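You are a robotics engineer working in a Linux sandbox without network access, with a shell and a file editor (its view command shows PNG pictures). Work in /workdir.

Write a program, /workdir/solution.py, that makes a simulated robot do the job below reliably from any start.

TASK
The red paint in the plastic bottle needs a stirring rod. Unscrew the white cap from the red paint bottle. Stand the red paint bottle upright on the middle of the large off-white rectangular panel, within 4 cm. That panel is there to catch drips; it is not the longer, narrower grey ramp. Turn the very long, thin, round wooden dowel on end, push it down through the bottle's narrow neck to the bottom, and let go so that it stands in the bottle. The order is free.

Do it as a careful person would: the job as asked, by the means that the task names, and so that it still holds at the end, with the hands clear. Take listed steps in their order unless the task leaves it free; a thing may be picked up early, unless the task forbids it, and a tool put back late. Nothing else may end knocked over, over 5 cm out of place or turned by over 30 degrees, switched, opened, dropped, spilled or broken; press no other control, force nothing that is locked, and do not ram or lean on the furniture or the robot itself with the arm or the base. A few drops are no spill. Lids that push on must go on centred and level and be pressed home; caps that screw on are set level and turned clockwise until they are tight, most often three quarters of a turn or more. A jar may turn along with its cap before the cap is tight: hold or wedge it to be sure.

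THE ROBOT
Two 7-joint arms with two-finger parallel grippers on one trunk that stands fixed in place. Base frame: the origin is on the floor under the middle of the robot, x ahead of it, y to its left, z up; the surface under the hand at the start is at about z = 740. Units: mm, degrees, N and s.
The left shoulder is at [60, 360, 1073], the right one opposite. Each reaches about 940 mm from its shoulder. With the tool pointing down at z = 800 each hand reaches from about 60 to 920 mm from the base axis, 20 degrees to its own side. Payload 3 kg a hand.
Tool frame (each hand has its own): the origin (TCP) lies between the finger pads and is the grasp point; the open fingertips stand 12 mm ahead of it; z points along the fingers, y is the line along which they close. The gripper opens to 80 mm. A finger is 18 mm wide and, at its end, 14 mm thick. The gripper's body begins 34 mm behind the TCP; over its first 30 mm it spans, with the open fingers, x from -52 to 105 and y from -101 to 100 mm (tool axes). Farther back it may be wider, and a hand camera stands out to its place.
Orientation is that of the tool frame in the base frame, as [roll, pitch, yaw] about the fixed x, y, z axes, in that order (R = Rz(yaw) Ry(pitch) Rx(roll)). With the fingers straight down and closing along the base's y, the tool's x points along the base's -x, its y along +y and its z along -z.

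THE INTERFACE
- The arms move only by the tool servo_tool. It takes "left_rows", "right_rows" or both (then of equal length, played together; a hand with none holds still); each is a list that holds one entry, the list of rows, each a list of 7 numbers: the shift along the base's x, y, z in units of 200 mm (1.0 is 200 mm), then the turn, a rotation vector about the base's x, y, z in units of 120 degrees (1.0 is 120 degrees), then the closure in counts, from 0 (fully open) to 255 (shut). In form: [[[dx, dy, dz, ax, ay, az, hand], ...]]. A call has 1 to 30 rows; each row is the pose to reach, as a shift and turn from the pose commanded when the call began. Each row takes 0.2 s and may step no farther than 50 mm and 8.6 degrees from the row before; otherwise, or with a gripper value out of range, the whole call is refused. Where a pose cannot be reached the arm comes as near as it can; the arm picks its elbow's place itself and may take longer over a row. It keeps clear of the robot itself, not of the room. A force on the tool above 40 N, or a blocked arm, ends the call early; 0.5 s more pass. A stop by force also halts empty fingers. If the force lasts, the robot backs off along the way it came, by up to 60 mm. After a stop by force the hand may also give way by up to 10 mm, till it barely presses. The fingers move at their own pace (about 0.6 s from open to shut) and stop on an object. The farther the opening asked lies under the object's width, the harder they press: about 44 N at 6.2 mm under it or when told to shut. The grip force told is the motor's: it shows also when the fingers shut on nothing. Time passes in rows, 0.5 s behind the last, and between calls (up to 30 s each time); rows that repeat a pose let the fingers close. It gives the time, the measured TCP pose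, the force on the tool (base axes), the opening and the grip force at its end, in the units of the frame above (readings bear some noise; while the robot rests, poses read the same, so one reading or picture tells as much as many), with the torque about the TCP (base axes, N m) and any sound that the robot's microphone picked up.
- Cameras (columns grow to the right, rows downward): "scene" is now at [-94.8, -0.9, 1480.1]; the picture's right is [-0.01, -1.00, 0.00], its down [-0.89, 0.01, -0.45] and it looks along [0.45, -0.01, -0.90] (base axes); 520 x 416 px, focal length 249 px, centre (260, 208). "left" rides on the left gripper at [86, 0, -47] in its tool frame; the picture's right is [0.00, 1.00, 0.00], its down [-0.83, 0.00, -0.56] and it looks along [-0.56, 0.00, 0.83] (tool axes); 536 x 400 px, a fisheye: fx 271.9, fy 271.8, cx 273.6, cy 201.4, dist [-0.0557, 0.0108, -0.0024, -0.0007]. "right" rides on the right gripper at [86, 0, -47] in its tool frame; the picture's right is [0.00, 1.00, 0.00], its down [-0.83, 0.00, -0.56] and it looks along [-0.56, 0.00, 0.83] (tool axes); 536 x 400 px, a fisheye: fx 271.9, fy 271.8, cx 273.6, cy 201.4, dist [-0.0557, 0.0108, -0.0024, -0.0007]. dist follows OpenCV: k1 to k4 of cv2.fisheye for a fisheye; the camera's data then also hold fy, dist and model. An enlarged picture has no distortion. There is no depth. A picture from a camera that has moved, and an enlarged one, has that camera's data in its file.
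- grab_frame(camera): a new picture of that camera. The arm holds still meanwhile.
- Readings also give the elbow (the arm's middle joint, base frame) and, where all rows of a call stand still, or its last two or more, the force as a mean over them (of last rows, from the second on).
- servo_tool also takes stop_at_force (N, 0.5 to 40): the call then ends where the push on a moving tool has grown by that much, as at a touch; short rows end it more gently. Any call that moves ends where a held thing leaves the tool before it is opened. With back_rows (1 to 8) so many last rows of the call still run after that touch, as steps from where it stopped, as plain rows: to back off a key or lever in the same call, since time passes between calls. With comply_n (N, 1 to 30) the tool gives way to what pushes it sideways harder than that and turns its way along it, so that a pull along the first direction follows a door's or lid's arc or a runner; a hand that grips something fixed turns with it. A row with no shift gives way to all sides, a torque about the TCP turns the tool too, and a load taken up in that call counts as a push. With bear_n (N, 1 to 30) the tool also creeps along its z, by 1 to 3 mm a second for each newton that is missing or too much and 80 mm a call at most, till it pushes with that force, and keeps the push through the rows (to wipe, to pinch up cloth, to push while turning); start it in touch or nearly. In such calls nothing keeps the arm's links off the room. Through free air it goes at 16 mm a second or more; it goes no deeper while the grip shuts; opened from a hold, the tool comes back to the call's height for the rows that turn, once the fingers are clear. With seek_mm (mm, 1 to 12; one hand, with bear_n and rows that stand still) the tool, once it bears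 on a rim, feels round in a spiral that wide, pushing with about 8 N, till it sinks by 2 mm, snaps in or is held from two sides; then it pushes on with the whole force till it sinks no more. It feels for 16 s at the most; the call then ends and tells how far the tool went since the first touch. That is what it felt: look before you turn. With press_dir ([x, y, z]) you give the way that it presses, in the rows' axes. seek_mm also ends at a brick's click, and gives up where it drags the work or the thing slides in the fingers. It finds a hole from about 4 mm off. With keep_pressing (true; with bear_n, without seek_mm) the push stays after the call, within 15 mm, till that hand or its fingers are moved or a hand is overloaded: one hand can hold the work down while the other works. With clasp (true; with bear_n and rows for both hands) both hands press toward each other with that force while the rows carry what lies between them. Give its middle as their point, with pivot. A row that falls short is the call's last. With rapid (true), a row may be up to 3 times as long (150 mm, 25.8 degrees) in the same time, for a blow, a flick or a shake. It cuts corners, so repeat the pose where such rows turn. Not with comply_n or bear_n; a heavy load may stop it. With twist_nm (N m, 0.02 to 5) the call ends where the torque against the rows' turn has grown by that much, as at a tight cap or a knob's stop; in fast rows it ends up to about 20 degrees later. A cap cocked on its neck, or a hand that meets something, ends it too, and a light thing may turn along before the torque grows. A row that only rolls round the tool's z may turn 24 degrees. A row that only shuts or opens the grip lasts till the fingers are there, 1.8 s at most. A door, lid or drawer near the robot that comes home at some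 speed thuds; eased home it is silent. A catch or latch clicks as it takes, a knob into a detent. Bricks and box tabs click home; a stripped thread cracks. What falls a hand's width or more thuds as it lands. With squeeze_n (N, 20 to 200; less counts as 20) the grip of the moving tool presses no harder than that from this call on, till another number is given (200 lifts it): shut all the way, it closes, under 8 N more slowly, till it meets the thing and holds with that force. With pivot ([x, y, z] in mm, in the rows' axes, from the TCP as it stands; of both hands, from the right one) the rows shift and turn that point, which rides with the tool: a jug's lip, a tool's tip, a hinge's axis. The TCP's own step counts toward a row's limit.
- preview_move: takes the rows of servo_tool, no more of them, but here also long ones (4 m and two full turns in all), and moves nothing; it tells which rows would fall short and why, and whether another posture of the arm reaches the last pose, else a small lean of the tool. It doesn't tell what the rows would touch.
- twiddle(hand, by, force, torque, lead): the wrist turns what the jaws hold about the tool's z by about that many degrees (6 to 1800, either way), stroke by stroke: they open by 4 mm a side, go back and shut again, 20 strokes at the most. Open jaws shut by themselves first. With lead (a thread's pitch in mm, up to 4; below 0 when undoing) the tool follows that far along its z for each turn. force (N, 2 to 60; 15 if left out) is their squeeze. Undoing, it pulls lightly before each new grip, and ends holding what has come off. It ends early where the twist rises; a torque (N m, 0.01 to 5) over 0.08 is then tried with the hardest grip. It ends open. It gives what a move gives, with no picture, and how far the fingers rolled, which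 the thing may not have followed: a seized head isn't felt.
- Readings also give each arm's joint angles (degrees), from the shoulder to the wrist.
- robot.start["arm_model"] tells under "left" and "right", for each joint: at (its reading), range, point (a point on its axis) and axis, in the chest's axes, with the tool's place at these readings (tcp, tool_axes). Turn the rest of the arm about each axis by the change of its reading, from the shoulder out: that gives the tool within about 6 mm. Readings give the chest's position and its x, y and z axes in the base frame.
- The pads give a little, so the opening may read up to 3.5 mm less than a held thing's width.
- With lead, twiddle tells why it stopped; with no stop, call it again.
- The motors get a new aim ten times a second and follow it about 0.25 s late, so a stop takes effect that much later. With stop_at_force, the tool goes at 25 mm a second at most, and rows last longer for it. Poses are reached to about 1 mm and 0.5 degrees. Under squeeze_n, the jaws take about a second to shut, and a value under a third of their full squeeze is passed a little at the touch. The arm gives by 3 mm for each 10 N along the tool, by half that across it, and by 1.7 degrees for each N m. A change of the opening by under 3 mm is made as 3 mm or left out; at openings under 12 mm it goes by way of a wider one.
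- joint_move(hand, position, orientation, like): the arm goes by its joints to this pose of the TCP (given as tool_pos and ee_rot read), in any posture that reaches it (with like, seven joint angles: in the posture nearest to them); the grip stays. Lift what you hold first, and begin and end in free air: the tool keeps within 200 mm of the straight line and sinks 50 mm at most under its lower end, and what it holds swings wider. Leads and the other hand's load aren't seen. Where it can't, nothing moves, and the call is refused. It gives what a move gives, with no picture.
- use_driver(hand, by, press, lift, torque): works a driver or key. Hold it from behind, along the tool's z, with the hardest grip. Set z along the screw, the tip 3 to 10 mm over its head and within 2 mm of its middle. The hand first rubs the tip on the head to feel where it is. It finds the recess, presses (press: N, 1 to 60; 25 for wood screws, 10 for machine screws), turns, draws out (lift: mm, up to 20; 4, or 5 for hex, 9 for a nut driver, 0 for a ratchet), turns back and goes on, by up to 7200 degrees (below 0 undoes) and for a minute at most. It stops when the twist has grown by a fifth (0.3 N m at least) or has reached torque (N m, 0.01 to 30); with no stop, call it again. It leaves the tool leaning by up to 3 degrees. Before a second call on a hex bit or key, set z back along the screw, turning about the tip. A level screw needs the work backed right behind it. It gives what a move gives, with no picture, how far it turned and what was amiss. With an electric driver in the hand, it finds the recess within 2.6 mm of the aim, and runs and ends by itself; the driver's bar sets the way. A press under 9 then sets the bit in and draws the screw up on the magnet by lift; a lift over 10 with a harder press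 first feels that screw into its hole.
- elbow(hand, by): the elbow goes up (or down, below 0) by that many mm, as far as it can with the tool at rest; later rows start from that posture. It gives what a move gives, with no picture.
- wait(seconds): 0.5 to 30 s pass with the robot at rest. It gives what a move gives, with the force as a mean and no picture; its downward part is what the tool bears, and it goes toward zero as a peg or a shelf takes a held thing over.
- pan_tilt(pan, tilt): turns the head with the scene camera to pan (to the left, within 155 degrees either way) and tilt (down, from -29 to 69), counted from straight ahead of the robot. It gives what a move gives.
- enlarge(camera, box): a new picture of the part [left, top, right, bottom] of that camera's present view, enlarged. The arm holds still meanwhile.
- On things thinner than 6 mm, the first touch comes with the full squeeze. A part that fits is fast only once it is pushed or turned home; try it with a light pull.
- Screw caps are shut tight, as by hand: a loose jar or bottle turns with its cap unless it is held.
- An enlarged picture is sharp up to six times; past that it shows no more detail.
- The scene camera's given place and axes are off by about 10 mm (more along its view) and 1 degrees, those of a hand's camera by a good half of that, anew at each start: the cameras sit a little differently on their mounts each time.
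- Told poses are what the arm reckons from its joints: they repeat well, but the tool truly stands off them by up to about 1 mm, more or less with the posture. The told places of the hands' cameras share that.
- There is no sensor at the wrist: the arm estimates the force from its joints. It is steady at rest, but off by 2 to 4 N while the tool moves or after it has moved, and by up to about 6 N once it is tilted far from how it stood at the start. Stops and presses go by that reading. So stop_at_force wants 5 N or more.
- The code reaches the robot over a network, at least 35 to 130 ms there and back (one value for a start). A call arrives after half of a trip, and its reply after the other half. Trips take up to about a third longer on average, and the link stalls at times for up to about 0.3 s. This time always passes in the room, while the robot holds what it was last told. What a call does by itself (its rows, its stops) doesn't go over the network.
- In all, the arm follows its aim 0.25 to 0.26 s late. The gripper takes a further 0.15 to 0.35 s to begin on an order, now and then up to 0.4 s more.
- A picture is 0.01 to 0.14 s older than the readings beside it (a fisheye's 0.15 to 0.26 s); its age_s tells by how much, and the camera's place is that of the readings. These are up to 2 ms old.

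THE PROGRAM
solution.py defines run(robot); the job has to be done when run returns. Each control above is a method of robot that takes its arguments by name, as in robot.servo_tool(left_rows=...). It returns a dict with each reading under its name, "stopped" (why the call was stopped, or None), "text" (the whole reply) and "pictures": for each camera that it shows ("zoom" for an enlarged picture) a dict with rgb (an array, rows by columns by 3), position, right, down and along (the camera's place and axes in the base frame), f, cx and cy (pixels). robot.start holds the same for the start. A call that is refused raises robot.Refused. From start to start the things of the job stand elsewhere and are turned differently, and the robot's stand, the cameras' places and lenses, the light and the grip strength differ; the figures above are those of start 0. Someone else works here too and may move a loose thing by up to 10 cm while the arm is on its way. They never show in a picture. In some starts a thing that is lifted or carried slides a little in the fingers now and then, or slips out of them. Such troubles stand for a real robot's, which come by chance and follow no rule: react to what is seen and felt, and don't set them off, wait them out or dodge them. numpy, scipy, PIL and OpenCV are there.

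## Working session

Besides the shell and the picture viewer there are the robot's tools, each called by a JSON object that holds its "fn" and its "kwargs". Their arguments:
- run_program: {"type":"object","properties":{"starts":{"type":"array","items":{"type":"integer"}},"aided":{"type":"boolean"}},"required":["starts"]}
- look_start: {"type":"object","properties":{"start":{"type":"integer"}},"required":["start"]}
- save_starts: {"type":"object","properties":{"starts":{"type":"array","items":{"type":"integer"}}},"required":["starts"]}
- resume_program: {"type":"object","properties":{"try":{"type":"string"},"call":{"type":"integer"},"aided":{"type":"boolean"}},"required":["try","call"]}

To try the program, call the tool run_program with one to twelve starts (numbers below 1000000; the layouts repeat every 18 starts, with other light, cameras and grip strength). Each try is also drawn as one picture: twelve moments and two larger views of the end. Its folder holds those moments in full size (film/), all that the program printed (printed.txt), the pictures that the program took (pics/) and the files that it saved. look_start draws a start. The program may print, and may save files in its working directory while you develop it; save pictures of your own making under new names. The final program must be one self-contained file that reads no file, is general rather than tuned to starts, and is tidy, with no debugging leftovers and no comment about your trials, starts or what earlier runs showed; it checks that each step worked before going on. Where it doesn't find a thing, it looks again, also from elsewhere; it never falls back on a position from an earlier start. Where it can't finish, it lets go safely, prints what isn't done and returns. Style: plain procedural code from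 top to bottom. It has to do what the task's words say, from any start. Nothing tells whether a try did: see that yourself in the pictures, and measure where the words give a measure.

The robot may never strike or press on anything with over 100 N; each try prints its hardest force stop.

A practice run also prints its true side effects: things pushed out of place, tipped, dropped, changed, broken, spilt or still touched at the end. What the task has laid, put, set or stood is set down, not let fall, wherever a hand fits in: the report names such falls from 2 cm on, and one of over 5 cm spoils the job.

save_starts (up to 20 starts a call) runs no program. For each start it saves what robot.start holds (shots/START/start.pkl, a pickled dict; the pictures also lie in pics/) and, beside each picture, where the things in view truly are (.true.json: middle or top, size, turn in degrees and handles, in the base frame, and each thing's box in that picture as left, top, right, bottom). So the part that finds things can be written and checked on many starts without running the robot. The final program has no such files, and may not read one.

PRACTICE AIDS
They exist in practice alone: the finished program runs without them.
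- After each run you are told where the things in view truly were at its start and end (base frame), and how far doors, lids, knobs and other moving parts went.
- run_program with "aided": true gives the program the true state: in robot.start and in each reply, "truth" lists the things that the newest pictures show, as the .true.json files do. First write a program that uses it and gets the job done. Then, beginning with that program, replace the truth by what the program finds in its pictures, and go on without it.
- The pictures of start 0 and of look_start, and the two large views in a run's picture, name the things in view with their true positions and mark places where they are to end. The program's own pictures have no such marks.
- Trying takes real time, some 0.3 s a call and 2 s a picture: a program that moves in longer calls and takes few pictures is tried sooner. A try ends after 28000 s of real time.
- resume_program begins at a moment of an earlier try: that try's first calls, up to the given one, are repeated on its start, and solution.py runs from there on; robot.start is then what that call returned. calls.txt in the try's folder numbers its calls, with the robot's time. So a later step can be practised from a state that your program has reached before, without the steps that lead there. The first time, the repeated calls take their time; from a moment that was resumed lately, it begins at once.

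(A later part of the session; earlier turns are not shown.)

```bash
cd /workdir; cat dev/p0_head.py dev/p1_vision.py
```

```text
"""Open the red paint bottle, stand the dowel in it and put it on the off-white panel.

The right hand brings the closed bottle to a clear spot that both arms reach. There the left hand
holds its body from the side while the right unscrews the cap, sets it down, and pushes the dowel
in. The left hand then carries the bottle to the panel.

Units are mm and degrees, in the base frame. A hand's attitude is a heading and a dip: dip 90 has the
fingers straight down with the camera toward the heading, dip 0 has them level with the camera on top.
"""
from types import SimpleNamespace

import cv2
import numpy as np
from scipy.spatial.transform import Rotation

BENCH = 740.0
PANEL_LENGTH, PANEL_WIDTH, PANEL_THICKNESS = 160.0, 100.0, 8.0
DOWEL_LENGTH, DOWEL_RADIUS = 281.0, 2.5
BODY_RADIUS, CAP_RADIUS = 32.0, 15.0
SHOULDER, CAP_RIM, MOUTH, CAP_TOP = 88.0, 108.0, 133.0, 136.0   # heights above the bottle's base

# The bottle from the base up, as cones: (height, radius, height, radius, look).
OTHER, RED, WHITE = 0, 1, 2
OPEN_BOTTLE = [(0, 32, 9, 32, RED), (9, 32, 75, 32, OTHER), (75, 32, 84, 32, RED), (84, 32, 103, 13, RED),
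               (103, 15, 105.5, 15, OTHER), (105.5, 12, MOUTH, 12, RED)]
CLOSED_BOTTLE = OPEN_BOTTLE[:4] + [(103, 15, CAP_TOP, 15, WHITE)]

# The part of the bench that is searched, and the part where both arms reach well: x from, x to, y from, y to.
AREA = (200.0, 920.0, -640.0, 860.0)
SHARED = (390.0, 580.0, -90.0, 160.0)
MAP_STEP = 2.0
UP = np.array([0.0, 0.0, 1.0])

# Places from which each hand looks down on the bench, and the headings from which it looks at the cap.
VIEW_HEIGHT = 1165.0
VIEWS = {"left": [(390, 400), (470, 200), (450, 620), (320, 300)],
         "right": [(390, -150), (470, -40), (470, -300), (320, -220)]}
PARKED = {"left": (390, 600), "right": (390, -330)}
CAP_HEADINGS = {"left": (215, 170, 125), "right": (145, 190, 235)}
RIGHT_SHOULDER, RIGHT_REACH = (60.0, -360.0), 750.0

# Heights of the grasp point above the bottle's base. A level hand passes under the one that twists the cap at
# LOW_GRIP, and clears the panel at BODY_GRIP.
HOVER, TWIST_GRIP, CAP_GRIP, BODY_GRIP, LOW_GRIP = 175.0, 129.0, 121.0, 62.0, 58.0
CARRY_HEIGHT = BENCH + PANEL_THICKNESS + 8
FINGERTIP = 12.0

# The room that a step needs, as discs: (map, toward the hand's heading, to its left, radius).
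BOTTLE_ROOM = [("specks", 0, 0, 40), ("specks", 0, -45, 30), ("specks", -55, 0, 38), ("tall", -65, 0, 108),
               ("tall", -170, 0, 70)]
CAP_ROOM = [("specks", 0, 0, 38), ("things", 0, 35, 22), ("things", 0, -35, 22), ("tall", 0, 0, 55),
            ("tall", 90, 0, 35)]
PICK_ROOM = [("things", 0, 25, 16), ("things", 0, -25, 16), ("tall", 0, 78, 32), ("tall", 0, -78, 32),
             ("tall", 85, 0, 30), ("tall", -25, 0, 36)]

# The hand with its wrist, as boxes in the tool's axes: (x from, x to, y from, y to, z from, z to).
HAND_BOXES = [(-14, 14, -58, 58, -36, 14), (-26, 26, -106, 106, -105, -30), (-56, 110, -34, 34, -110, -34),
              (-56, 75, -60, 60, -200, -100)]


class Setback(Exception):
    """A step did not come out as it should."""


def expect(condition, trouble):
    if not condition:
        raise Setback(trouble)


# ---------------------------------------------------------------- pictures

def point(xy, z):
    return np.array([xy[0], xy[1], z], float)


def toward(heading):
    return np.array([np.cos(np.radians(heading)), np.sin(np.radians(heading))])


def heading_of(way):
    return np.degrees(np.arctan2(way[1], way[0])) % 360


def distance(a, b):
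    """Distance over the bench, heights aside."""
    return float(np.hypot(a[0] - b[0], a[1] - b[1]))


def ramp(value, low, high):
    return np.clip((value - low) / (high - low), 0, 1)


def project(pic, points):
    """Pixel (column, row) of points of the base frame."""
    axes = np.array([pic["right"], pic["down"], pic["along"]])
    x, y, z = np.moveaxis((np.asarray(points, float) - pic["position"]) @ axes.T, -1, 0)
    if pic.get("model") == "fisheye":
        off_axis = np.hypot(x, y) + 1e-9
        angle = np.arctan2(off_axis, z)
        capped = np.minimum(angle, 1.3)
        scale = angle * np.polyval([*pic["dist"][::-1], 1], capped ** 2) / off_axis
    else:
        scale = 1 / np.maximum(z, 1.0)
    return np.stack([pic["cx"] + pic["f"] * scale * x, pic["cy"] + pic.get("fy", pic["f"]) * scale * y], -1)


def sample(pic, layer, points):
    """Values of a layer of the picture at a 2-D array of points; 0 where they are out of view."""
    return cv2.remap(layer, project(pic, points).astype(np.float32), None, cv2.INTER_LINEAR)


def grid(z, step):
    """The searched area as an array of points at height z; rows go with x, columns with y."""
    x, y = np.meshgrid(np.arange(AREA[0], AREA[1], step), np.arange(AREA[2], AREA[3], step), indexing="ij")
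    return np.dstack([x, y, np.full_like(x, z)])


def add_colours(pic):
    """Adds layers from 0 to 1 that tell how much each pixel looks like each material."""
    rgb = cv2.GaussianBlur(pic["rgb"].astype(np.float32), (0, 0), 0.7)
    r, g, b = np.moveaxis(rgb, -1, 0)
    value = rgb.mean(2)
    rows, columns = np.indices(value.shape)
    seen = np.ones(value.shape, bool)
    if pic.get("model") == "fisheye":
        # The rim of the lens and the hand's own fingers show nothing of the bench.
        seen = (np.hypot(columns - pic["cx"], rows - pic["cy"]) < 0.94 * pic["f"]) & (rows < 258)
    dull = seen & (r < 1.5 * b + 4) & (b < 1.2 * r + 4) & (value < 75)
    bench = float(np.median(value[dull])) if dull.sum() > 500 else 30.0
    pic["smooth"] = rgb
    pic["seen"] = seen.astype(np.float32)
    pic["red"] = ramp((r - 1.6 * g) / (r + 25), 0.1, 0.35) * ramp((b - g) / (r + 25), -0.01, 0.05)
    pic["white"] = ramp(rgb.min(2) / bench, 2.2, 3.2) * ramp(rgb.min(2) / (rgb.max(2) + 1), 0.6, 0.72)
    pic["wood"] = ramp(g / bench, 1.5, 2.3) * ramp((g - b) / (g + 10), 0.1, 0.18) * ramp(g / (r + 1), 0.66, 0.74)
    grey = (r < 1.6 * b + 3) & (rgb.max(2) < 1.25 * r + 4)
    pic["bare"] = (grey & (0.38 * bench < value) & (value < 2.3 * bench)).astype(np.float32)
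    return pic


def fill_hull(image, pixels, value):
    hull = cv2.convexHull(np.round(np.clip(pixels, -2000, 2000) * 16).astype(np.int32))
    cv2.fillConvexPoly(image, hull, value, cv2.LINE_8, 4)


def large_patches(mask, least):
    """The mask without its patches of fewer than least cells."""
    _, labels, stats, _ = cv2.connectedComponentsWithStats(mask.astype(np.uint8))
    return mask & (stats[labels, cv2.CC_STAT_AREA] >= least)


def climb(score, start, steps, halvings):
    """Pattern search for the highest score; steps holds the directions to try, at full size."""
    best, top = np.array(start, float), score(np.array(start, float))
    for size in 0.5 ** np.arange(halvings + 1):
        for _ in range(25):
            before = top
            for step in steps:
                for trial in (best + size * step, best - size * step):
                    value = score(trial)
                    if value > top:
                        best, top = trial, value
                        break
            if top == before:
                break
    return best, top


# ---------------------------------------------------------------- finding the bottle

def draw_bottle(pic, base, shape, margin=0.0):
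    """The upright bottle as the camera would see it: an image of RED, WHITE, and OTHER elsewhere.

    With a margin the whole outline is filled."""
    circle = np.c_[toward(np.arange(0, 360, 10)).T, np.zeros(36)]
    image = np.zeros(pic["red"].shape, np.uint8)
    for low, low_radius, high, high_radius, look in shape:
        rims = np.r_[circle * (low_radius + margin) + low * UP, circle * (high_radius + margin) + high * UP]
        fill_hull(image, project(pic, base + rims), 1 if margin else look)
    return image


def fit_bottle(pic, base, shape, height=False):
    """Moves the bottle's drawing onto the picture. Returns its base and a match up to 1."""
    evidence = {RED: 2 * pic["red"] - 1, WHITE: 2 * pic["white"] - 1}

    def score(guess):
        image = draw_bottle(pic, guess, shape)
        return sum(cv2.sumElems(cv2.bitwise_and(layer, layer, mask=cv2.compare(image, look, cv2.CMP_EQ)))[0]
                   for look, layer in evidence.items())

    steps = list(4 * np.eye(3)[:2])
    if height:
        sight = base + SHOULDER * UP - pic["position"]
        steps += [4 * UP, 6 * sight / np.linalg.norm(sight)]
    best, top = climb(score, base, steps, 4)
    return best, top / max(np.count_nonzero(draw_bottle(pic, best, shape)), 150)


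def find_bottle(pic, shape, near=None):
    """The base of the standing bottle, anywhere on the bench or near a former base; None if it does not show."""
    step = 3.0
    base_height = BENCH if near is None else near[2]
    points = grid(base_height + SHOULDER, step)
    red = (sample(pic, pic["red"], points) > 0.5).astype(np.uint8)
    red = cv2.morphologyEx(red, cv2.MORPH_OPEN, np.ones((3, 3), np.uint8))
    count, labels, stats, _ = cv2.connectedComponentsWithStats(red)
    best, top = None, 0.5 if near is None else 0.3
    for blob in range(1, count):
        if 800 < stats[blob, cv2.CC_STAT_AREA] * step ** 2 < 9000:
            guess = point(points[labels == blob].mean(0), base_height)
            if near is None or distance(guess, near) < 160:
                base, match = fit_bottle(pic, guess, shape)
                if match > top:
                    best, top = base, match
    return best


# ---------------------------------------------------------------- finding the panel

def beyond_panel(x, y, heading):
    """How far points lie outside a panel with its middle at the origin; below 0 inside."""
    c, s = toward(heading)
    return np.maximum(abs(c * x + s * y) - PANEL_LENGTH / 2, abs(c * y - s * x) - PANEL_WIDTH / 2)


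def find_panel(pic, hidden, least):
    """The panel's middle and heading, or None.

    hidden marks pixels where something may cover it; least is the share of it that has to show."""
    step = 4.0
    known = pic["seen"] * (hidden == 0)
    points = grid(BENCH + PANEL_THICKNESS / 2, step)
    evidence = sample(pic, (2 * pic["white"] - 1) * known, points)
    known = sample(pic, known, points)
    x, y = np.mgrid[-27:28, -27:28] * step
    best, top = None, least
    for heading in range(0, 180, 4):
        out = beyond_panel(x, y, heading)
        inside, around = ramp(-out, 0, step), ramp(out, 0, step) * (out < 14)
        template = (inside / inside.sum() - around / around.sum()).astype(np.float32) / 2
        score = cv2.filter2D(evidence, -1, template, borderType=cv2.BORDER_CONSTANT)
        cell = np.unravel_index(score.argmax(), score.shape)
        possible = cv2.filter2D(known, -1, abs(template), borderType=cv2.BORDER_CONSTANT)[cell]
        if score[cell] > max(top, 0.75 * possible):
            best, top = (points[cell][:2], heading), score[cell]
    return best


def find_whole_panel(pic):
    return find_panel(pic, pic["red"] > 0.5, 0.7)


# ---------------------------------------------------------------- finding the dowel

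def wooden_lines(pic, shortest):
    """Thin straight pieces of wood lying on the bench, each as its two ends. Specks may join them, not end them."""
    step = 1.5
    points = grid(BENCH + DOWEL_RADIUS, step)
    rgb = sample(pic, pic["smooth"], points).astype(np.uint8)
    stands_out = cv2.absdiff(rgb, cv2.medianBlur(rgb, 15)).max(2) > 18
    mask = stands_out & (sample(pic, pic["wood"], points) > 0.4)
    found = cv2.HoughLinesP(mask.astype(np.uint8), 1, np.pi / 360, int(0.4 * shortest / step),
                            minLineLength=0.5 * shortest / step, maxLineGap=8)
    cloud, solid = points[mask][:, :2], large_patches(mask, 16)[mask]
    lines = []
    for column_a, row_a, column_b, row_b in [] if found is None else found.reshape(-1, 4):
        a, b = points[row_a, column_a, :2], points[row_b, column_b, :2]
        for _ in range(4):
            middle, along = (a + b) / 2, (b - a) / np.linalg.norm(b - a)
            reach = (cloud - middle) @ along
            band = np.flatnonzero(abs((cloud - middle) @ [-along[1], along[0]]) < 5)
            band = band[np.argsort(reach[band])]
            piece = np.r_[0, np.cumsum(np.diff(reach[band]) > 14)]
            near = cloud[band[(piece == piece[abs(reach[band]).argmin()]) & solid[band]]]
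            if len(near) < 16:
                break
            middle = near.mean(0)
            along = np.linalg.svd(near - middle, full_matrices=False)[2][0]
            reach = (near - middle) @ along
            a, b = middle + reach.min() * along, middle + reach.max() * along
            if distance(a, b) < 0.5 * shortest:
                break
        if distance(a, b) >= shortest and 2 < len(near) * step ** 2 / distance(a, b) < 9.5:
            lines.append((a, b))
    return lines


def find_dowel(pic):
    """The two ends of the lying dowel, the one farther right first; None unless all of it shows."""
    lines = [sorted(line, key=lambda end: end[1]) for line in wooden_lines(pic, DOWEL_LENGTH - 22)
             if distance(*line) < DOWEL_LENGTH + 22]
    return min(lines, key=lambda line: abs(distance(*line) - DOWEL_LENGTH), default=None)


def find_hanging_dowel(pic, other, ahead):
    """Heading and slope from the level left camera to the dowel's lowest visible point, or None.

    It is looked for around the heading ahead; other is the same view with the dowel elsewhere."""
    slope, heading = np.mgrid[0.3:-0.8:-0.004, ahead - 22:ahead + 22:0.2]
    points = pic["position"] + np.dstack([*toward(heading), slope])
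    bright = other["smooth"] > np.percentile(other["smooth"], 70)
    gain = np.median(pic["smooth"][bright] / other["smooth"][bright])
    now, before = sample(pic, pic["smooth"], points), gain * sample(pic, other["smooth"], points)
    r, g, b = np.moveaxis(now, -1, 0)
    mask = (abs(now - before) > 8 + 0.2 * before).any(2) & (g > 1.15 * b) & (g > 0.5 * r)
    mask = cv2.morphologyEx(mask.astype(np.uint8), cv2.MORPH_OPEN, np.ones((5, 5), np.uint8))
    mask = cv2.morphologyEx(mask, cv2.MORPH_CLOSE, np.ones((15, 1), np.uint8))
    _, labels, stats, _ = cv2.connectedComponentsWithStats(mask)
    for blob in 1 + np.argsort(-stats[1:, cv2.CC_STAT_HEIGHT]):
        rows, columns = np.nonzero(labels == blob)
        widths = np.bincount(rows)[rows]
        width = np.sort(widths)[len(widths) // 2]
        hangs_from_above = now[max(rows[0] - 12, 0), columns[0]].max() < 15
        if hangs_from_above and rows[-1] - rows[0] > 12 and 5 < width < 60:
            clean = abs(widths - width) < 0.15 * width + 1
            line = np.polyfit(rows[clean], heading[0, columns[clean]], 1)
            return np.polyval(line, rows[-1]), slope[rows[-1], 0]
    return None


# ---------------------------------------------------------------- free room on the bench

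def cell(places):
    """Row and column of the bench's map."""
    first, last = np.reshape(AREA, (2, 2)).T
    return ((np.clip(places, first, last - MAP_STEP) - first) / MAP_STEP).round().astype(int)


def map_bench(views, dowel, low_things):
    """Distances from each cell of the searched area to the nearest speck, thing and possibly tall thing.

    views pairs pictures with a mask of pixels to leave out. low_things lists discs (middle, radius).
    The dowel and what lies beyond the bench's near edge count as specks only."""
    points = grid(BENCH, MAP_STEP)
    taken, known = np.zeros((2, *points.shape[:2]), bool)
    for pic, left_out in views:
        taken |= sample(pic, pic["seen"] * (1 - pic["bare"]) * (left_out == 0), points) > 0.5
        known |= sample(pic, pic["seen"], points) > 0.5
    edge = np.argmax((known & ~taken).sum(1) > 0.6 * known.sum(1))
    taken |= ~known
    specks = large_patches(taken, 8)
    things = cv2.morphologyEx(taken.astype(np.uint8), cv2.MORPH_OPEN, np.ones((6, 6), np.uint8))
    things[:edge + 5] = 0
    ends = [tuple(cell(end)[::-1].tolist()) for end in dowel]
    things = cv2.line(things, *ends, 0, int(44 / MAP_STEP)) > 0
    tall = things.copy()
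    for middle, radius in low_things:
        tall &= np.linalg.norm(points[..., :2] - middle[:2], axis=2) > radius
    return {name: MAP_STEP * cv2.distanceTransform((~mask).astype(np.uint8), cv2.DIST_L2, 5)
            for name, mask in (("specks", specks), ("things", things), ("tall", tall))}


def spare_room(maps, places, heading, needs):
    """By how much a hand with this heading stays clear at each place; below 0 where it does not fit."""
    spare = np.inf
    for name, ahead, aside, radius in needs:
        rows, columns = cell(places + ahead * toward(heading) + aside * toward(heading + 90)).T
        spare = np.minimum(spare, maps[name][rows, columns] - radius)
    return spare


def choose_place(maps, bounds, wish, needs):
    """The place within bounds that has room to spare and lies nearest to the wish."""
    places = np.mgrid[bounds[0]:bounds[1]:5, bounds[2]:bounds[3]:5].reshape(2, -1).T
    spare = spare_room(maps, places, 270, needs)
    best = np.argmax(np.minimum(spare, 18) - 0.12 * np.linalg.norm(places - wish, axis=1))
    expect(spare[best] > -15, "there is no clear place on the bench")
    return places[best]
```

```bash
cd /workdir; cat dev/p2_motion.py
```

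```text
# ---------------------------------------------------------------- moving and looking

def attitude(heading, dip):
    (c, s), (level, down) = toward(heading), toward(dip)
    x, z = np.array([c * down, s * down, level]), np.array([c * level, s * level, -down])
    return Rotation.from_matrix(np.c_[x, np.cross(z, x), z])


def position(job, hand):
    return np.array(job.reading[hand + "_tool_pos"], float)


def orientation(job, hand):
    return Rotation.from_euler("xyz", job.reading[hand + "_ee_rot"], degrees=True)


def gap(job, hand):
    return job.reading[hand + "_finger_gap"]


def start_job(robot):
    """Everything the program keeps track of. For each arm that is the pose it was last told to take."""
    job = SimpleNamespace(robot=robot, reading=robot.start, arms={}, bottle=None, panel=None, dowel=None,
                          dowel_home=None, maps=None, spot=None, cap=None, empty_neck=None)
    for hand in ("left", "right"):
        job.arms[hand] = SimpleNamespace(
            position=position(job, hand), orientation=orientation(job, hand), closure=0,
            heading=heading_of(orientation(job, hand).apply([1, 0, 0])), dip=90.0,
            camera_error=None,   # how far off the hand's camera places things, in the tool's axes
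            rest=None,           # while it holds something: its height with that thing on the bench
            way_back=[])         # while it holds the dowel: the poses that lead back to where that lay
    return job


def move(job, hand, target, heading=None, dip=None, speed=45.0, guard=None):
    """Moves a hand along a straight line, at up to speed mm a row.

    With a guard (N) the move may end at a touch, and tells whether it did; any other stop is a setback."""
    arm = job.arms[hand]
    start = np.r_[arm.position, arm.heading, arm.dip]
    change = np.r_[target, arm.heading if heading is None else heading, arm.dip if dip is None else dip] - start
    if abs(change).max() < 0.3:
        return False
    steps = max(np.linalg.norm(change[:3]) / speed, np.linalg.norm(change[3:]) / 7.5, 1.0)
    steps *= 1 if guard else np.pi / 2
    calls = int(np.ceil(steps / 30))
    shares = np.linspace(0, 1, int(np.ceil(steps / calls)) + 1)
    shares = shares if guard else (1 - np.cos(np.pi * shares)) / 2
    options = {"stop_at_force": guard} if guard else {}
    for call in range(calls):
        poses = start + np.outer(call + shares, change / calls)
        turns = Rotation.concatenate([attitude(*pose[3:]) for pose in poses])
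        rows = np.c_[(poses[:, :3] - arm.position) / 200,
                     (turns * arm.orientation.inv()).as_rotvec(degrees=True) / 120]
        rows = [row + [arm.closure] for row in rows[1:].tolist()]
        job.reading = job.robot.servo_tool(**{hand + "_rows": [rows]}, **options)
        arm.position, arm.orientation, (arm.heading, arm.dip) = poses[-1, :3], turns[-1], poses[-1, 3:]
        stopped = job.reading["stopped"]
        misses = np.degrees((turns * orientation(job, hand).inv()).magnitude())
        if stopped or np.linalg.norm(position(job, hand) - arm.position) > 10 or misses[-1] > 5:
            arm.position, arm.orientation = position(job, hand), orientation(job, hand)
            arm.heading, arm.dip = poses[misses.argmin(), 3:]
            expect(stopped, f"the {hand} hand does not reach its place")
            expect("left the tool" not in stopped, f"the {hand} hand lost what it held")
            expect(guard, f"the {hand} hand met something")
            return True
    return False


def grip(job, hand, opening):
    """Takes the fingers to this opening. A stop by force halts them, and then they are told again."""
    arm = job.arms[hand]
    closure = int(round(255 * (1 - min(opening, 80) / 80)))
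    if closure == arm.closure:
        return
    arm.closure = closure
    for _ in range(3):
        job.reading = job.robot.servo_tool(**{hand + "_rows": [[[0, 0, 0, 0, 0, 0, closure]]]})
        if not job.reading["stopped"]:
            return
        arm.position, arm.orientation = position(job, hand), orientation(job, hand)


def holds(job, hand):
    """Whether something keeps the fingers from closing as far as they were told to."""
    return gap(job, hand) > 80 * (1 - job.arms[hand].closure / 255) + 1.5


def grasp(job, hand, radius, rest, what):
    """Shuts the hand on a round thing, which rests on the bench with the hand at the height rest.

    The fingers are told to close only as far as their full force needs, lest they shoot it out past their tips."""
    width = 2 * radius
    grip(job, hand, max(width - 12, 0))
    expect(holds(job, hand) and width - 4 < gap(job, hand) < width + 2.5, f"the hand missed the {what}")
    job.arms[hand].rest = rest


def release(job, hand):
    """Loosens the grip first, so that the thing settles between the fingers, then opens."""
    width = gap(job, hand)
    grip(job, hand, width + 5)
    grip(job, hand, width + 24)
    job.arms[hand].rest, job.arms[hand].way_back = None, []


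def touch_down(job, hand, expected, lowest=-14.0):
    """Lowers the hand till two stops in a row agree. Returns its height, which counts from the expected one.

    It goes no lower than lowest, counted in the same way."""
    xy = job.arms[hand].position[:2]
    for above, speed in ((8, 3.0), (2.5, 1.0)):
        if position(job, hand)[2] > expected + above + 1:
            move(job, hand, point(xy, expected + above), speed=speed, guard=6)
    last = np.inf
    for _ in range(8):
        touched = move(job, hand, point(xy, expected + lowest), speed=0.5, guard=5)
        height = position(job, hand)[2]
        if not touched or last - height < 1:
            break
        last = height
    return height - expected


def withdraw(job, hand):
    """Takes the open hand back the way its fingers point, and up."""
    arm = job.arms[hand]
    if arm.dip > 45:
        move(job, hand, point(arm.position, max(arm.position[2], BENCH + HOVER)), speed=30)
    elif arm.position[2] < 1080:
        back = point(-toward(arm.heading), 0)
        move(job, hand, arm.position + 55 * back + 10 * UP, speed=20)
        move(job, hand, point(arm.position + 30 * back, 1090), dip=40)


def let_go(job, hand):
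    """Sets down whatever the hand holds, opens it and takes it clear."""
    arm = job.arms[hand]
    while arm.way_back and holds(job, hand):
        move(job, hand, *arm.way_back.pop(), speed=30)
    if arm.rest is not None and holds(job, hand):
        touch_down(job, hand, arm.rest)
    if arm.closure > 0:
        release(job, hand)
    withdraw(job, hand)


def look(job, hand):
    """A new picture of a hand's camera, with the camera's known error taken out."""
    pic = dict(job.robot.grab_frame(camera=hand)["pictures"][hand])
    error = job.arms[hand].camera_error
    pic["position"] = np.array(pic["position"]) - (0 if error is None else orientation(job, hand).apply(error))
    return add_colours(pic)


def go_high(job, hand, place):
    """Takes the hand high above this place, fingers down."""
    arm = job.arms[hand]
    if arm.position[2] < 1040:
        move(job, hand, point(arm.position, 1060))
    move(job, hand, point(place, VIEW_HEIGHT), 180, 90)


def search(job, hands, finder, what, first=None):
    """Looks down from one place after another till finder finds something. Returns that and the picture."""
    for hand in hands:
        for place in ([] if first is None else [first]) + VIEWS[hand]:
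            go_high(job, hand, place)
            pic = look(job, hand)
            found = finder(pic)
            if found is not None:
                return found, pic
        go_high(job, hand, PARKED[hand])
    raise Setback(f"the {what} is not to be seen")


def look_from_head(job, target, reach):
    """An enlarged picture of the head's camera that shows reach mm around the target."""
    camera = job.robot.start["pictures"]["scene"]
    sight = target - camera["position"]
    job.robot.pan_tilt(pan=float(np.degrees(np.arctan2(sight[1], sight[0]))),
                       tilt=float(np.degrees(np.arctan2(-sight[2], np.hypot(*sight[:2])))))
    half = camera["f"] * reach / np.linalg.norm(sight)
    box = [camera["cx"] - 1.25 * half, camera["cy"] - half, camera["cx"] + 1.25 * half, camera["cy"] + half]
    reply = job.robot.enlarge(camera="scene", box=[int(round(edge)) for edge in box])
    return add_colours(dict(reply["pictures"]["zoom"]))


def draw_arm(job, hand, pic, image):
    """Marks in image the pixels that this hand and its forearm may cover."""
    def corners(box):
        return np.array(np.meshgrid(box[:2], box[2:4], box[4:])).reshape(3, -1).T

    for box in HAND_BOXES:
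        fill_hull(image, project(pic, position(job, hand) + orientation(job, hand).apply(corners(box))), 1)
    wrist = position(job, hand) + orientation(job, hand).apply([30, 0, -230])
    around = corners((-85, 85) * 3)
    fill_hull(image, project(pic, np.r_[wrist + around, job.reading[hand + "_elbow"] + around]), 1)
    return image
```

```bash
cd /workdir; cat dev/p3_job.py
```

```text
# ---------------------------------------------------------------- the bench

def find_closed_bottle(pic):
    return find_bottle(pic, CLOSED_BOTTLE)


def off_panel(job, place):
    """How far this place lies outside the panel; below 0 on it."""
    middle, heading = job.panel
    return beyond_panel(*(place[:2] - middle), heading)


def floor_at(job, place):
    """The height that a thing stands on at this place."""
    return BENCH + PANEL_THICKNESS * (off_panel(job, place) < 0)


def survey(job):
    """Finds the three things and chooses the spot where the bottle is to be opened."""
    views, bottles = [], []
    for hand in ("left", "right"):
        go_high(job, hand, VIEWS[hand][0])
        pic = look(job, hand)
        base = find_closed_bottle(pic)
        bottles += [] if base is None else [(distance(base, pic["position"]), base)]
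        views.append((pic, 0 if base is None else draw_bottle(pic, base, CLOSED_BOTTLE, margin=7)))
    (left, _), (right, _) = views
    job.panel = (find_whole_panel(left) or find_whole_panel(right)
                 or search(job, ("left", "right"), find_whole_panel, "panel")[0])
    job.dowel = job.dowel_home = find_dowel(right) or search(job, ("right", "left"), find_dowel, "dowel")[0]
    job.bottle = (min(bottles, key=lambda seen: seen[0])[1] if bottles
                  else search(job, ("right", "left"), find_closed_bottle, "bottle")[0])
    job.maps = map_bench(views, job.dowel, [(job.panel[0], 120)])
    job.spot = choose_place(job.maps, SHARED, (480, 40), BOTTLE_ROOM)


# ---------------------------------------------------------------- moving the bottle

def measure_camera(job, hand, base):
    """Sees the bottle from three headings, which parts the camera's error from the bottle's place."""
    arm = job.arms[hand]
    blocks, places = [], []
    for heading in CAP_HEADINGS[hand]:
        move(job, hand, base + HOVER * UP, heading)
        seen, match = fit_bottle(look(job, hand), base, CLOSED_BOTTLE, height=True)
        expect(match > 0.55, "the bottle is no longer under the hand")
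        blocks.append(np.c_[np.eye(3)[:, :2], orientation(job, hand).as_matrix()])
        places.append(seen - base[2] * UP)
    blocks, places = np.vstack(blocks), np.concatenate(places)
    solution = np.linalg.lstsq(blocks, places, rcond=None)[0]
    misfit = (blocks @ solution - places).reshape(3, 3)
    expect(abs(misfit[:, :2]).max() < 2 and abs(solution[2:]).max() < 25, "the bottle moved while it was measured")
    arm.camera_error = solution[2:]
    return point(solution, base[2])


def see_bottle(job, hand, shape, within):
    """Updates the place of the standing bottle from close by; it has to be about where it was."""
    base, match = fit_bottle(look(job, hand), job.bottle, shape)
    moved = distance(base, job.bottle)
    if match > 0.5:
        job.bottle = base
    expect(match > 0.5 and moved < within, "the bottle is not where it was")


def hover_over_cap(job, hand):
    """Brings the open hand over the cap from above, and measures where the bottle stands."""
    arm = job.arms[hand]
    grip(job, hand, 80)
    heading = CAP_HEADINGS[hand][0 if arm.camera_error is None else -1]
    move(job, hand, point(arm.position, max(arm.position[2], 1000)))
    move(job, hand, point(job.bottle, 1000), heading, 90)
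    base = find_closed_bottle(look(job, hand))
    if base is None:
        job.bottle = search(job, (hand,), find_closed_bottle, "bottle")[0]
        raise Setback("the bottle has been moved")
    job.bottle = point(base, floor_at(job, base))
    if arm.camera_error is None:
        job.bottle = measure_camera(job, hand, job.bottle)
    else:
        move(job, hand, job.bottle + HOVER * UP)
        see_bottle(job, hand, CLOSED_BOTTLE, 15)


def set_down(job, hand):
    """Lowers the held bottle till it stands, and lets go of it."""
    floor = floor_at(job, job.bottle)
    above = touch_down(job, hand, job.arms[hand].rest - BENCH + floor)
    job.bottle = point(job.bottle, floor)
    expect(abs(above) < 5, "the bottle does not stand where it should")
    release(job, hand)


def carry(job, hand, shape, target):
    """Takes the held bottle slowly and low to above the target, watching it in the fingers after each stride.

    The strides are short where it could catch on the panel's edge. Where it has slid and there is level ground
    under it, it is set down and gripped anew."""
    arm = job.arms[hand]
    height, radius, what = (CAP_GRIP, CAP_RADIUS, "cap") if arm.dip > 45 else (BODY_GRIP, BODY_RADIUS, "bottle")
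    edge_from, edge_to = -15, BODY_RADIUS + 12
    for _ in range(70):
        way, outside = target[:2] - job.bottle[:2], off_panel(job, job.bottle)
        if np.linalg.norm(way) < 4:
            return
        over_edge = edge_from < outside < edge_to and job.bottle[2] > BENCH + 3
        if arm.position[2] - job.bottle[2] > height + 7 and not over_edge:
            set_down(job, hand)
            see_bottle(job, hand, shape, 15)
            move(job, hand, job.bottle + height * UP, speed=8)
            grasp(job, hand, radius, BENCH + height, what)
            continue
        stride = 60 if outside < edge_from else np.clip(outside - edge_to, 12, 60)
        way *= 0 if job.bottle[2] < CARRY_HEIGHT - 6 else min(1, stride / np.linalg.norm(way))
        hold = job.bottle - arm.position
        job.bottle = point(job.bottle[:2] + way, CARRY_HEIGHT)
        move(job, hand, job.bottle - hold, speed=7)
        base, match = fit_bottle(look(job, hand), job.bottle, shape, height=True)
        expect(match > 0.45 and holds(job, hand), "the bottle slipped out of the fingers")
        job.bottle, arm.rest = base, BENCH + arm.position[2] - base[2]
    raise Setback("the bottle keeps sliding in the fingers")


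def bring_bottle(job):
    """Carries the bottle by its cap to the spot, with the right hand if that reaches it.

    Ends with the right hand open over the cap."""
    hand, other = ("right", "left") if distance(job.bottle, RIGHT_SHOULDER) < RIGHT_REACH else ("left", "right")
    go_high(job, other, PARKED[other])
    hover_over_cap(job, hand)
    if distance(job.bottle, job.spot) > 12:
        move(job, hand, job.bottle + HOVER * UP)
        move(job, hand, job.bottle + CAP_GRIP * UP, speed=14)
        see_bottle(job, hand, CLOSED_BOTTLE, 4)
        grasp(job, hand, CAP_RADIUS, BENCH + CAP_GRIP, "cap")
        carry(job, hand, CLOSED_BOTTLE, job.spot)
        set_down(job, hand)
        grip(job, hand, 80)
        withdraw(job, hand)
    if hand == "left":
        go_high(job, hand, PARKED[hand])
        hover_over_cap(job, "right")
    else:
        see_bottle(job, hand, CLOSED_BOTTLE, 15)
    expect(distance(job.bottle, job.spot) < 20, "the bottle is not at the spot")


def take_by_body(job, eye, shape, height):
    """The left hand comes in level from the left and shuts on the bottle; eye is the hand that watches."""
    grip(job, "left", 80)
    move(job, "left", point(job.bottle + (0, 200, 0), 1080), 270, 55)
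    move(job, "left", job.bottle + (0, 130, 160), 270, 0)
    move(job, "left", job.bottle + (0, 70, height + 12), speed=30)
    see_bottle(job, eye, shape, 12)
    move(job, "left", job.bottle + (0, 50, height + 10), speed=15)
    move(job, "left", job.bottle + (0, 0, height + 10), speed=12)
    move(job, "left", job.bottle + height * UP, speed=8)
    grasp(job, "left", BODY_RADIUS, BENCH + height, "bottle")
    see_bottle(job, eye, shape, 5)


def hold_bottle(job):
    bring_bottle(job)
    take_by_body(job, "right", CLOSED_BOTTLE, LOW_GRIP)


# ---------------------------------------------------------------- the cap

def neck_shows(job):
    """Whether the left camera sees the bare neck. The bottle's known place then tells that camera's error."""
    arm = job.arms["left"]
    base, match = fit_bottle(look(job, "left"), job.bottle, OPEN_BOTTLE, height=True)
    shows = match > 0.72 and np.linalg.norm(base - job.bottle) < 24
    if shows:
        known = 0 if arm.camera_error is None else arm.camera_error
        arm.camera_error = known + orientation(job, "left").inv().apply(base - job.bottle)
    return shows


def unscrew_cap(job):
    """Turns the cap anticlockwise stroke by stroke, till it follows a light pull, and lifts it off."""
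    move(job, "right", job.bottle + HOVER * UP, 235, 90)
    grip(job, "right", 60)
    place = job.bottle + TWIST_GRIP * UP
    for _ in range(14):
        move(job, "right", place, 235, speed=12)
        grasp(job, "right", CAP_RADIUS, None, "cap")
        place = place + 0.8 * UP
        move(job, "right", place, 305)
        before = position(job, "right")[2]
        move(job, "right", place + 5 * UP, speed=3)
        if position(job, "right")[2] - before > 3.4:
            move(job, "right", place + 38 * UP, speed=8)
            expect(holds(job, "right"), "the cap slipped out of the fingers")
            return
        move(job, "right", place)
        grip(job, "right", 42)
    raise Setback("the cap does not come off")


def put_cap_down(job):
    x, y = job.bottle[:2]
    job.cap = choose_place(job.maps, (x - 120, x + 120, y - 200, y - 104), (x - 20, y - 110), CAP_ROOM)
    rest = BENCH + TWIST_GRIP - CAP_RIM
    move(job, "right", point(job.cap, job.arms["right"].position[2]), 270, speed=30)
    job.arms["right"].rest = rest
    move(job, "right", point(job.cap, rest + 22), speed=30)
    touch_down(job, "right", rest)
    release(job, "right")
    withdraw(job, "right")


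def remove_cap(job):
    if not neck_shows(job):
        unscrew_cap(job)
        put_cap_down(job)
        expect(neck_shows(job), "the cap is still on the bottle")


# ---------------------------------------------------------------- the dowel

def choose_dowel_grip(job, pic, ends, offsets):
    """Place, heading and offset from the dowel's middle of a grip with room for the hand.

    The hand heads for one of the given ends, which becomes the top."""
    low_things = [(job.panel[0], 120)] + ([] if job.cap is None else [(job.cap, 45)])
    maps = map_bench([(pic, 0)], job.dowel, low_things)
    choices = []
    for end in ends:
        heading = 100 + (heading_of(end - np.mean(job.dowel, 0)) - 100) % 360
        if heading < 400:
            places = end - np.outer(DOWEL_LENGTH / 2 - offsets, toward(heading))
            spare = spare_room(maps, places, heading, PICK_ROOM)
            scores = np.minimum(spare, 10) - 0.2 * abs(offsets - 50) - 0.02 * heading
            best = scores.argmax()
            choices.append((scores[best], places[best], heading, offsets[best]))
    score, *choice = max(choices, key=lambda choice: choice[0])
    expect(score > -55, "there is no room for the hand at the dowel")
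    return choice


def see_dowel(job, place, heading, within):
    """A close look at the dowel, which has to pass within so many mm of this place.

    Returns the nearest place on it, its heading, and how far it shows from there toward that heading."""
    lines = wooden_lines(look(job, "right"), 60)
    for a, b in sorted(lines, key=lambda line: -distance(*line)):
        turn = (heading_of(a - b) - heading + 90) % 180 - 90
        along = toward(heading + turn)
        nearest = a + ((place - a) @ along) * along
        first, last = sorted(np.array([a - place, b - place]) @ along)
        if abs(turn) < 14 and distance(nearest, place) < within and first < 80 and last > -80:
            return nearest, heading + turn, last
    raise Setback("the dowel is not where it was")


def pinch_dowel(job, place, heading, offset):
    """Pinches the dowel with the fingertips just clear of the bench, and lifts it a little."""
    rest = BENCH + FINGERTIP
    grip(job, "right", 30)
    move(job, "right", point(place, 1020), heading)
    move(job, "right", point(place, 880))
    place, heading, reach = see_dowel(job, place, heading, 25)
    shift = reach + offset - DOWEL_LENGTH / 2
    expect(abs(shift) < 30, "the dowel is not where it was")
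    place = place + shift * toward(heading)
    move(job, "right", point(place, rest + 14), heading, speed=25)
    place, heading, _ = see_dowel(job, place, heading, 8)
    move(job, "right", point(place, rest + 9), heading, speed=10)
    expect(touch_down(job, "right", rest, lowest=1.0) < 3, "the fingers do not get down to the dowel")
    see_dowel(job, place, heading, 7)
    grasp(job, "right", DOWEL_RADIUS, rest, "dowel")
    move(job, "right", point(place, rest + 28), speed=8)
    go_on_with_dowel(job, point(place, 930), heading, 90)


def look_for_dowel(job):
    grip(job, "right", 80)
    job.dowel, pic = search(job, ("right",), find_dowel, "dowel", np.mean(job.dowel, 0) - (40, 0))
    return pic


def pick_dowel(job):
    """Takes the dowel a little off its middle. Returns the length below the grip.

    If it has come to lean on the bottle or the left hand, it is first taken by its lower end and laid back."""
    pic = look_for_dowel(job)
    x, y = (np.linspace(*job.dowel, 30) - job.bottle[:2]).T
    if np.any((abs(x) < 110) & (y > -BODY_RADIUS)):
        pinch_dowel(job, *choose_dowel_grip(job, pic, job.dowel[:1], np.array([115.0, 120.0])))
        job.dowel = right_end, left_end = job.dowel_home
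        heading = heading_of(right_end - left_end)
        move(job, "right", point(right_end - 25 * toward(heading), 930), heading, speed=30)
        job.arms["right"].way_back = [(point(job.arms["right"].position, BENCH + 50), heading, 90)]
        let_go(job, "right")
        pic = look_for_dowel(job)
    place, heading, offset = choose_dowel_grip(job, pic, job.dowel, np.arange(20.0, 105.0, 5.0))
    pinch_dowel(job, place, heading, offset)
    return DOWEL_LENGTH / 2 + offset


def go_on_with_dowel(job, target, heading, dip, speed=30):
    """Moves the hand with the dowel, and notes the way back."""
    arm = job.arms["right"]
    arm.way_back.append((arm.position, arm.heading, arm.dip))
    move(job, "right", target, heading, dip, speed=speed)
    expect(holds(job, "right"), "the dowel slipped out of the fingers")


def measure_tip(job, tip):
    """Hangs the dowel left and right of the neck, in the left camera's view.

    tip is where its lower end should be, from the hand; returns where it is."""
    eye, home = look(job, "left")["position"], job.arms["right"].position
    headings = heading_of(job.bottle - eye) + np.array([-31, 31])
    pics, hands = [], []
    for heading in headings:
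        station = point(eye[:2] + 125 * toward(heading), job.bottle[2] + MOUTH - 18)
        move(job, "right", station - tip, speed=25)
        pics.append(look(job, "left"))
        hands.append(position(job, "right"))
        move(job, "right", home, speed=25)
    job.empty_neck = pics[-1]
    sights = [find_hanging_dowel(*view) for view in zip(pics, pics[::-1], headings)]
    expect(all(sights), "the dowel's lower end is not to be seen")
    (a, b), ((heading_a, slope_a), (heading_b, slope_b)) = eye - np.array(hands), sights
    reach_a, reach_b = np.linalg.solve(np.c_[toward(heading_a), -toward(heading_b)], (b - a)[:2])
    return point(a[:2] + reach_a * toward(heading_a), min(a[2] + reach_a * slope_a, b[2] + reach_b * slope_b))


def insert_dowel(job):
    """Turns the dowel on end, pushes it down to the bottle's bottom and lets go."""
    arm = job.arms["right"]
    length = pick_dowel(job)
    pinch = np.array([0, FINGERTIP - DOWEL_RADIUS, 0])
    tip = pinch - length * UP
    mouth = job.bottle + MOUTH * UP
    beside = mouth + (0, -105, 20)
    go_on_with_dowel(job, point(beside, 980), 90, 75)
    go_on_with_dowel(job, beside - tip, 90, 0)

    tip = measure_tip(job, tip)
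    dip = np.degrees(np.arctan2(tip[1] - pinch[1], -tip[2]))
    expect(abs(dip) < 25 and abs(tip[0]) < 15 and tip[2] < -150, "the dowel has shifted in the fingers")
    tip = (attitude(90, dip) * attitude(90, 0).inv()).apply(tip)
    go_on_with_dowel(job, beside - tip, 90, dip)
    go_on_with_dowel(job, mouth + 20 * UP - tip, 90, dip, speed=20)
    arm.way_back.append((arm.position, 90, dip))
    above = touch_down(job, "right", job.bottle[2] + 3.5 - tip[2])
    expect(-12 < above < 50 and holds(job, "right"), "the dowel did not reach the bottle's bottom")
    release(job, "right")
    withdraw(job, "right")


def dowel_stands(job):
    """Whether the left camera sees the dowel rise out of the neck."""
    if job.empty_neck is None:
        return False
    pic = look(job, "left")
    eye = pic["position"]
    sight = find_hanging_dowel(pic, job.empty_neck, heading_of(job.bottle - eye))
    if sight is None:
        return False
    low = eye + distance(eye, job.bottle) * point(toward(sight[0]), sight[1])
    return distance(low, job.bottle) < 12 and abs(low[2] - job.bottle[2] - MOUTH) < 8


def stand_dowel(job):
    if not dowel_stands(job):
        insert_dowel(job)
        expect(dowel_stands(job), "the dowel does not stand in the bottle")


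# ---------------------------------------------------------------- the panel

def see_panel_from_head(job):
    """The panel under or near the carried bottle, whose known place tells the head camera's error."""
    pic = look_from_head(job, point(job.bottle, BENCH + 30), 210)
    seen = find_bottle(pic, OPEN_BOTTLE, job.bottle)
    if seen is None:
        return None
    pic["position"] = pic["position"] + job.bottle - seen
    hidden = draw_arm(job, "left", pic, draw_bottle(pic, job.bottle, OPEN_BOTTLE, margin=5))
    return find_panel(pic, hidden, 0.25)


def see_from_above(job):
    """Finds the panel and the open bottle anew, with the left hand high above them."""
    def find_both(pic):
        base = find_bottle(pic, OPEN_BOTTLE, point(job.bottle, floor_at(job, job.bottle)))
        if base is None:
            return None
        panel = find_panel(pic, draw_bottle(pic, base, OPEN_BOTTLE, margin=5), 0.5)
        return panel and (base, panel)

    above = (job.bottle[:2] + job.panel[0]) / 2 - (60, 0)
    (base, job.panel), _ = search(job, ("left",), find_both, "upright bottle with the panel", above)
    job.bottle = point(base, floor_at(job, base))


def place_bottle(job):
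    """Stands the bottle on the panel's middle, and checks that from above."""
    if job.arms["left"].rest is None:
        see_from_above(job)
        take_by_body(job, "left", OPEN_BOTTLE, BODY_GRIP)
    for _ in range(3):
        carry(job, "left", OPEN_BOTTLE, job.panel[0])
        seen = see_panel_from_head(job)
        if seen is None or not 20 < distance(seen[0], job.panel[0]) < 140:
            break
        job.panel = seen
    set_down(job, "left")
    withdraw(job, "left")
    see_from_above(job)
    expect(distance(job.bottle, job.panel[0]) < 25, "the bottle is not on the panel's middle")


# ---------------------------------------------------------------- the job

# What is to be done, how, which hands let go before another attempt, how many attempts there are,
# and whether the later steps need it.
STEPS = [("finding the things", survey, (), 2, True),
         ("taking hold of the bottle", hold_bottle, ("left", "right"), 6, True),
         ("taking off the cap", remove_cap, ("right",), 3, True),
         ("standing the dowel in the bottle", stand_dowel, ("right",), 6, False),
         ("standing the bottle on the panel", place_bottle, ("left",), 5, True)]


def free_hands(job, hands):
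    for hand in hands:
        for _ in range(3):
            try:
                let_go(job, hand)
                break
            except (Setback, job.robot.Refused):
                continue


def attempt(job, step, hands, attempts):
    """Does a step, starting it afresh after a setback. Tells whether it worked in the end."""
    for _ in range(attempts):
        try:
            step(job)
            return True
        except (Setback, job.robot.Refused) as setback:
            print(f"Setback: {setback}.")
            free_hands(job, hands)
    return False


def run(robot):
    job = start_job(robot)
    undone = [name for name, *_ in STEPS]
    for name, step, hands, attempts, needed in STEPS:
        if attempt(job, step, hands, attempts):
            undone.remove(name)
        elif needed:
            free_hands(job, ("right", "left"))
            break
    if undone:
        print(f"Not done: {', '.join(undone)}.")
    else:
        print("The open bottle stands on the panel with the dowel in it.")
```

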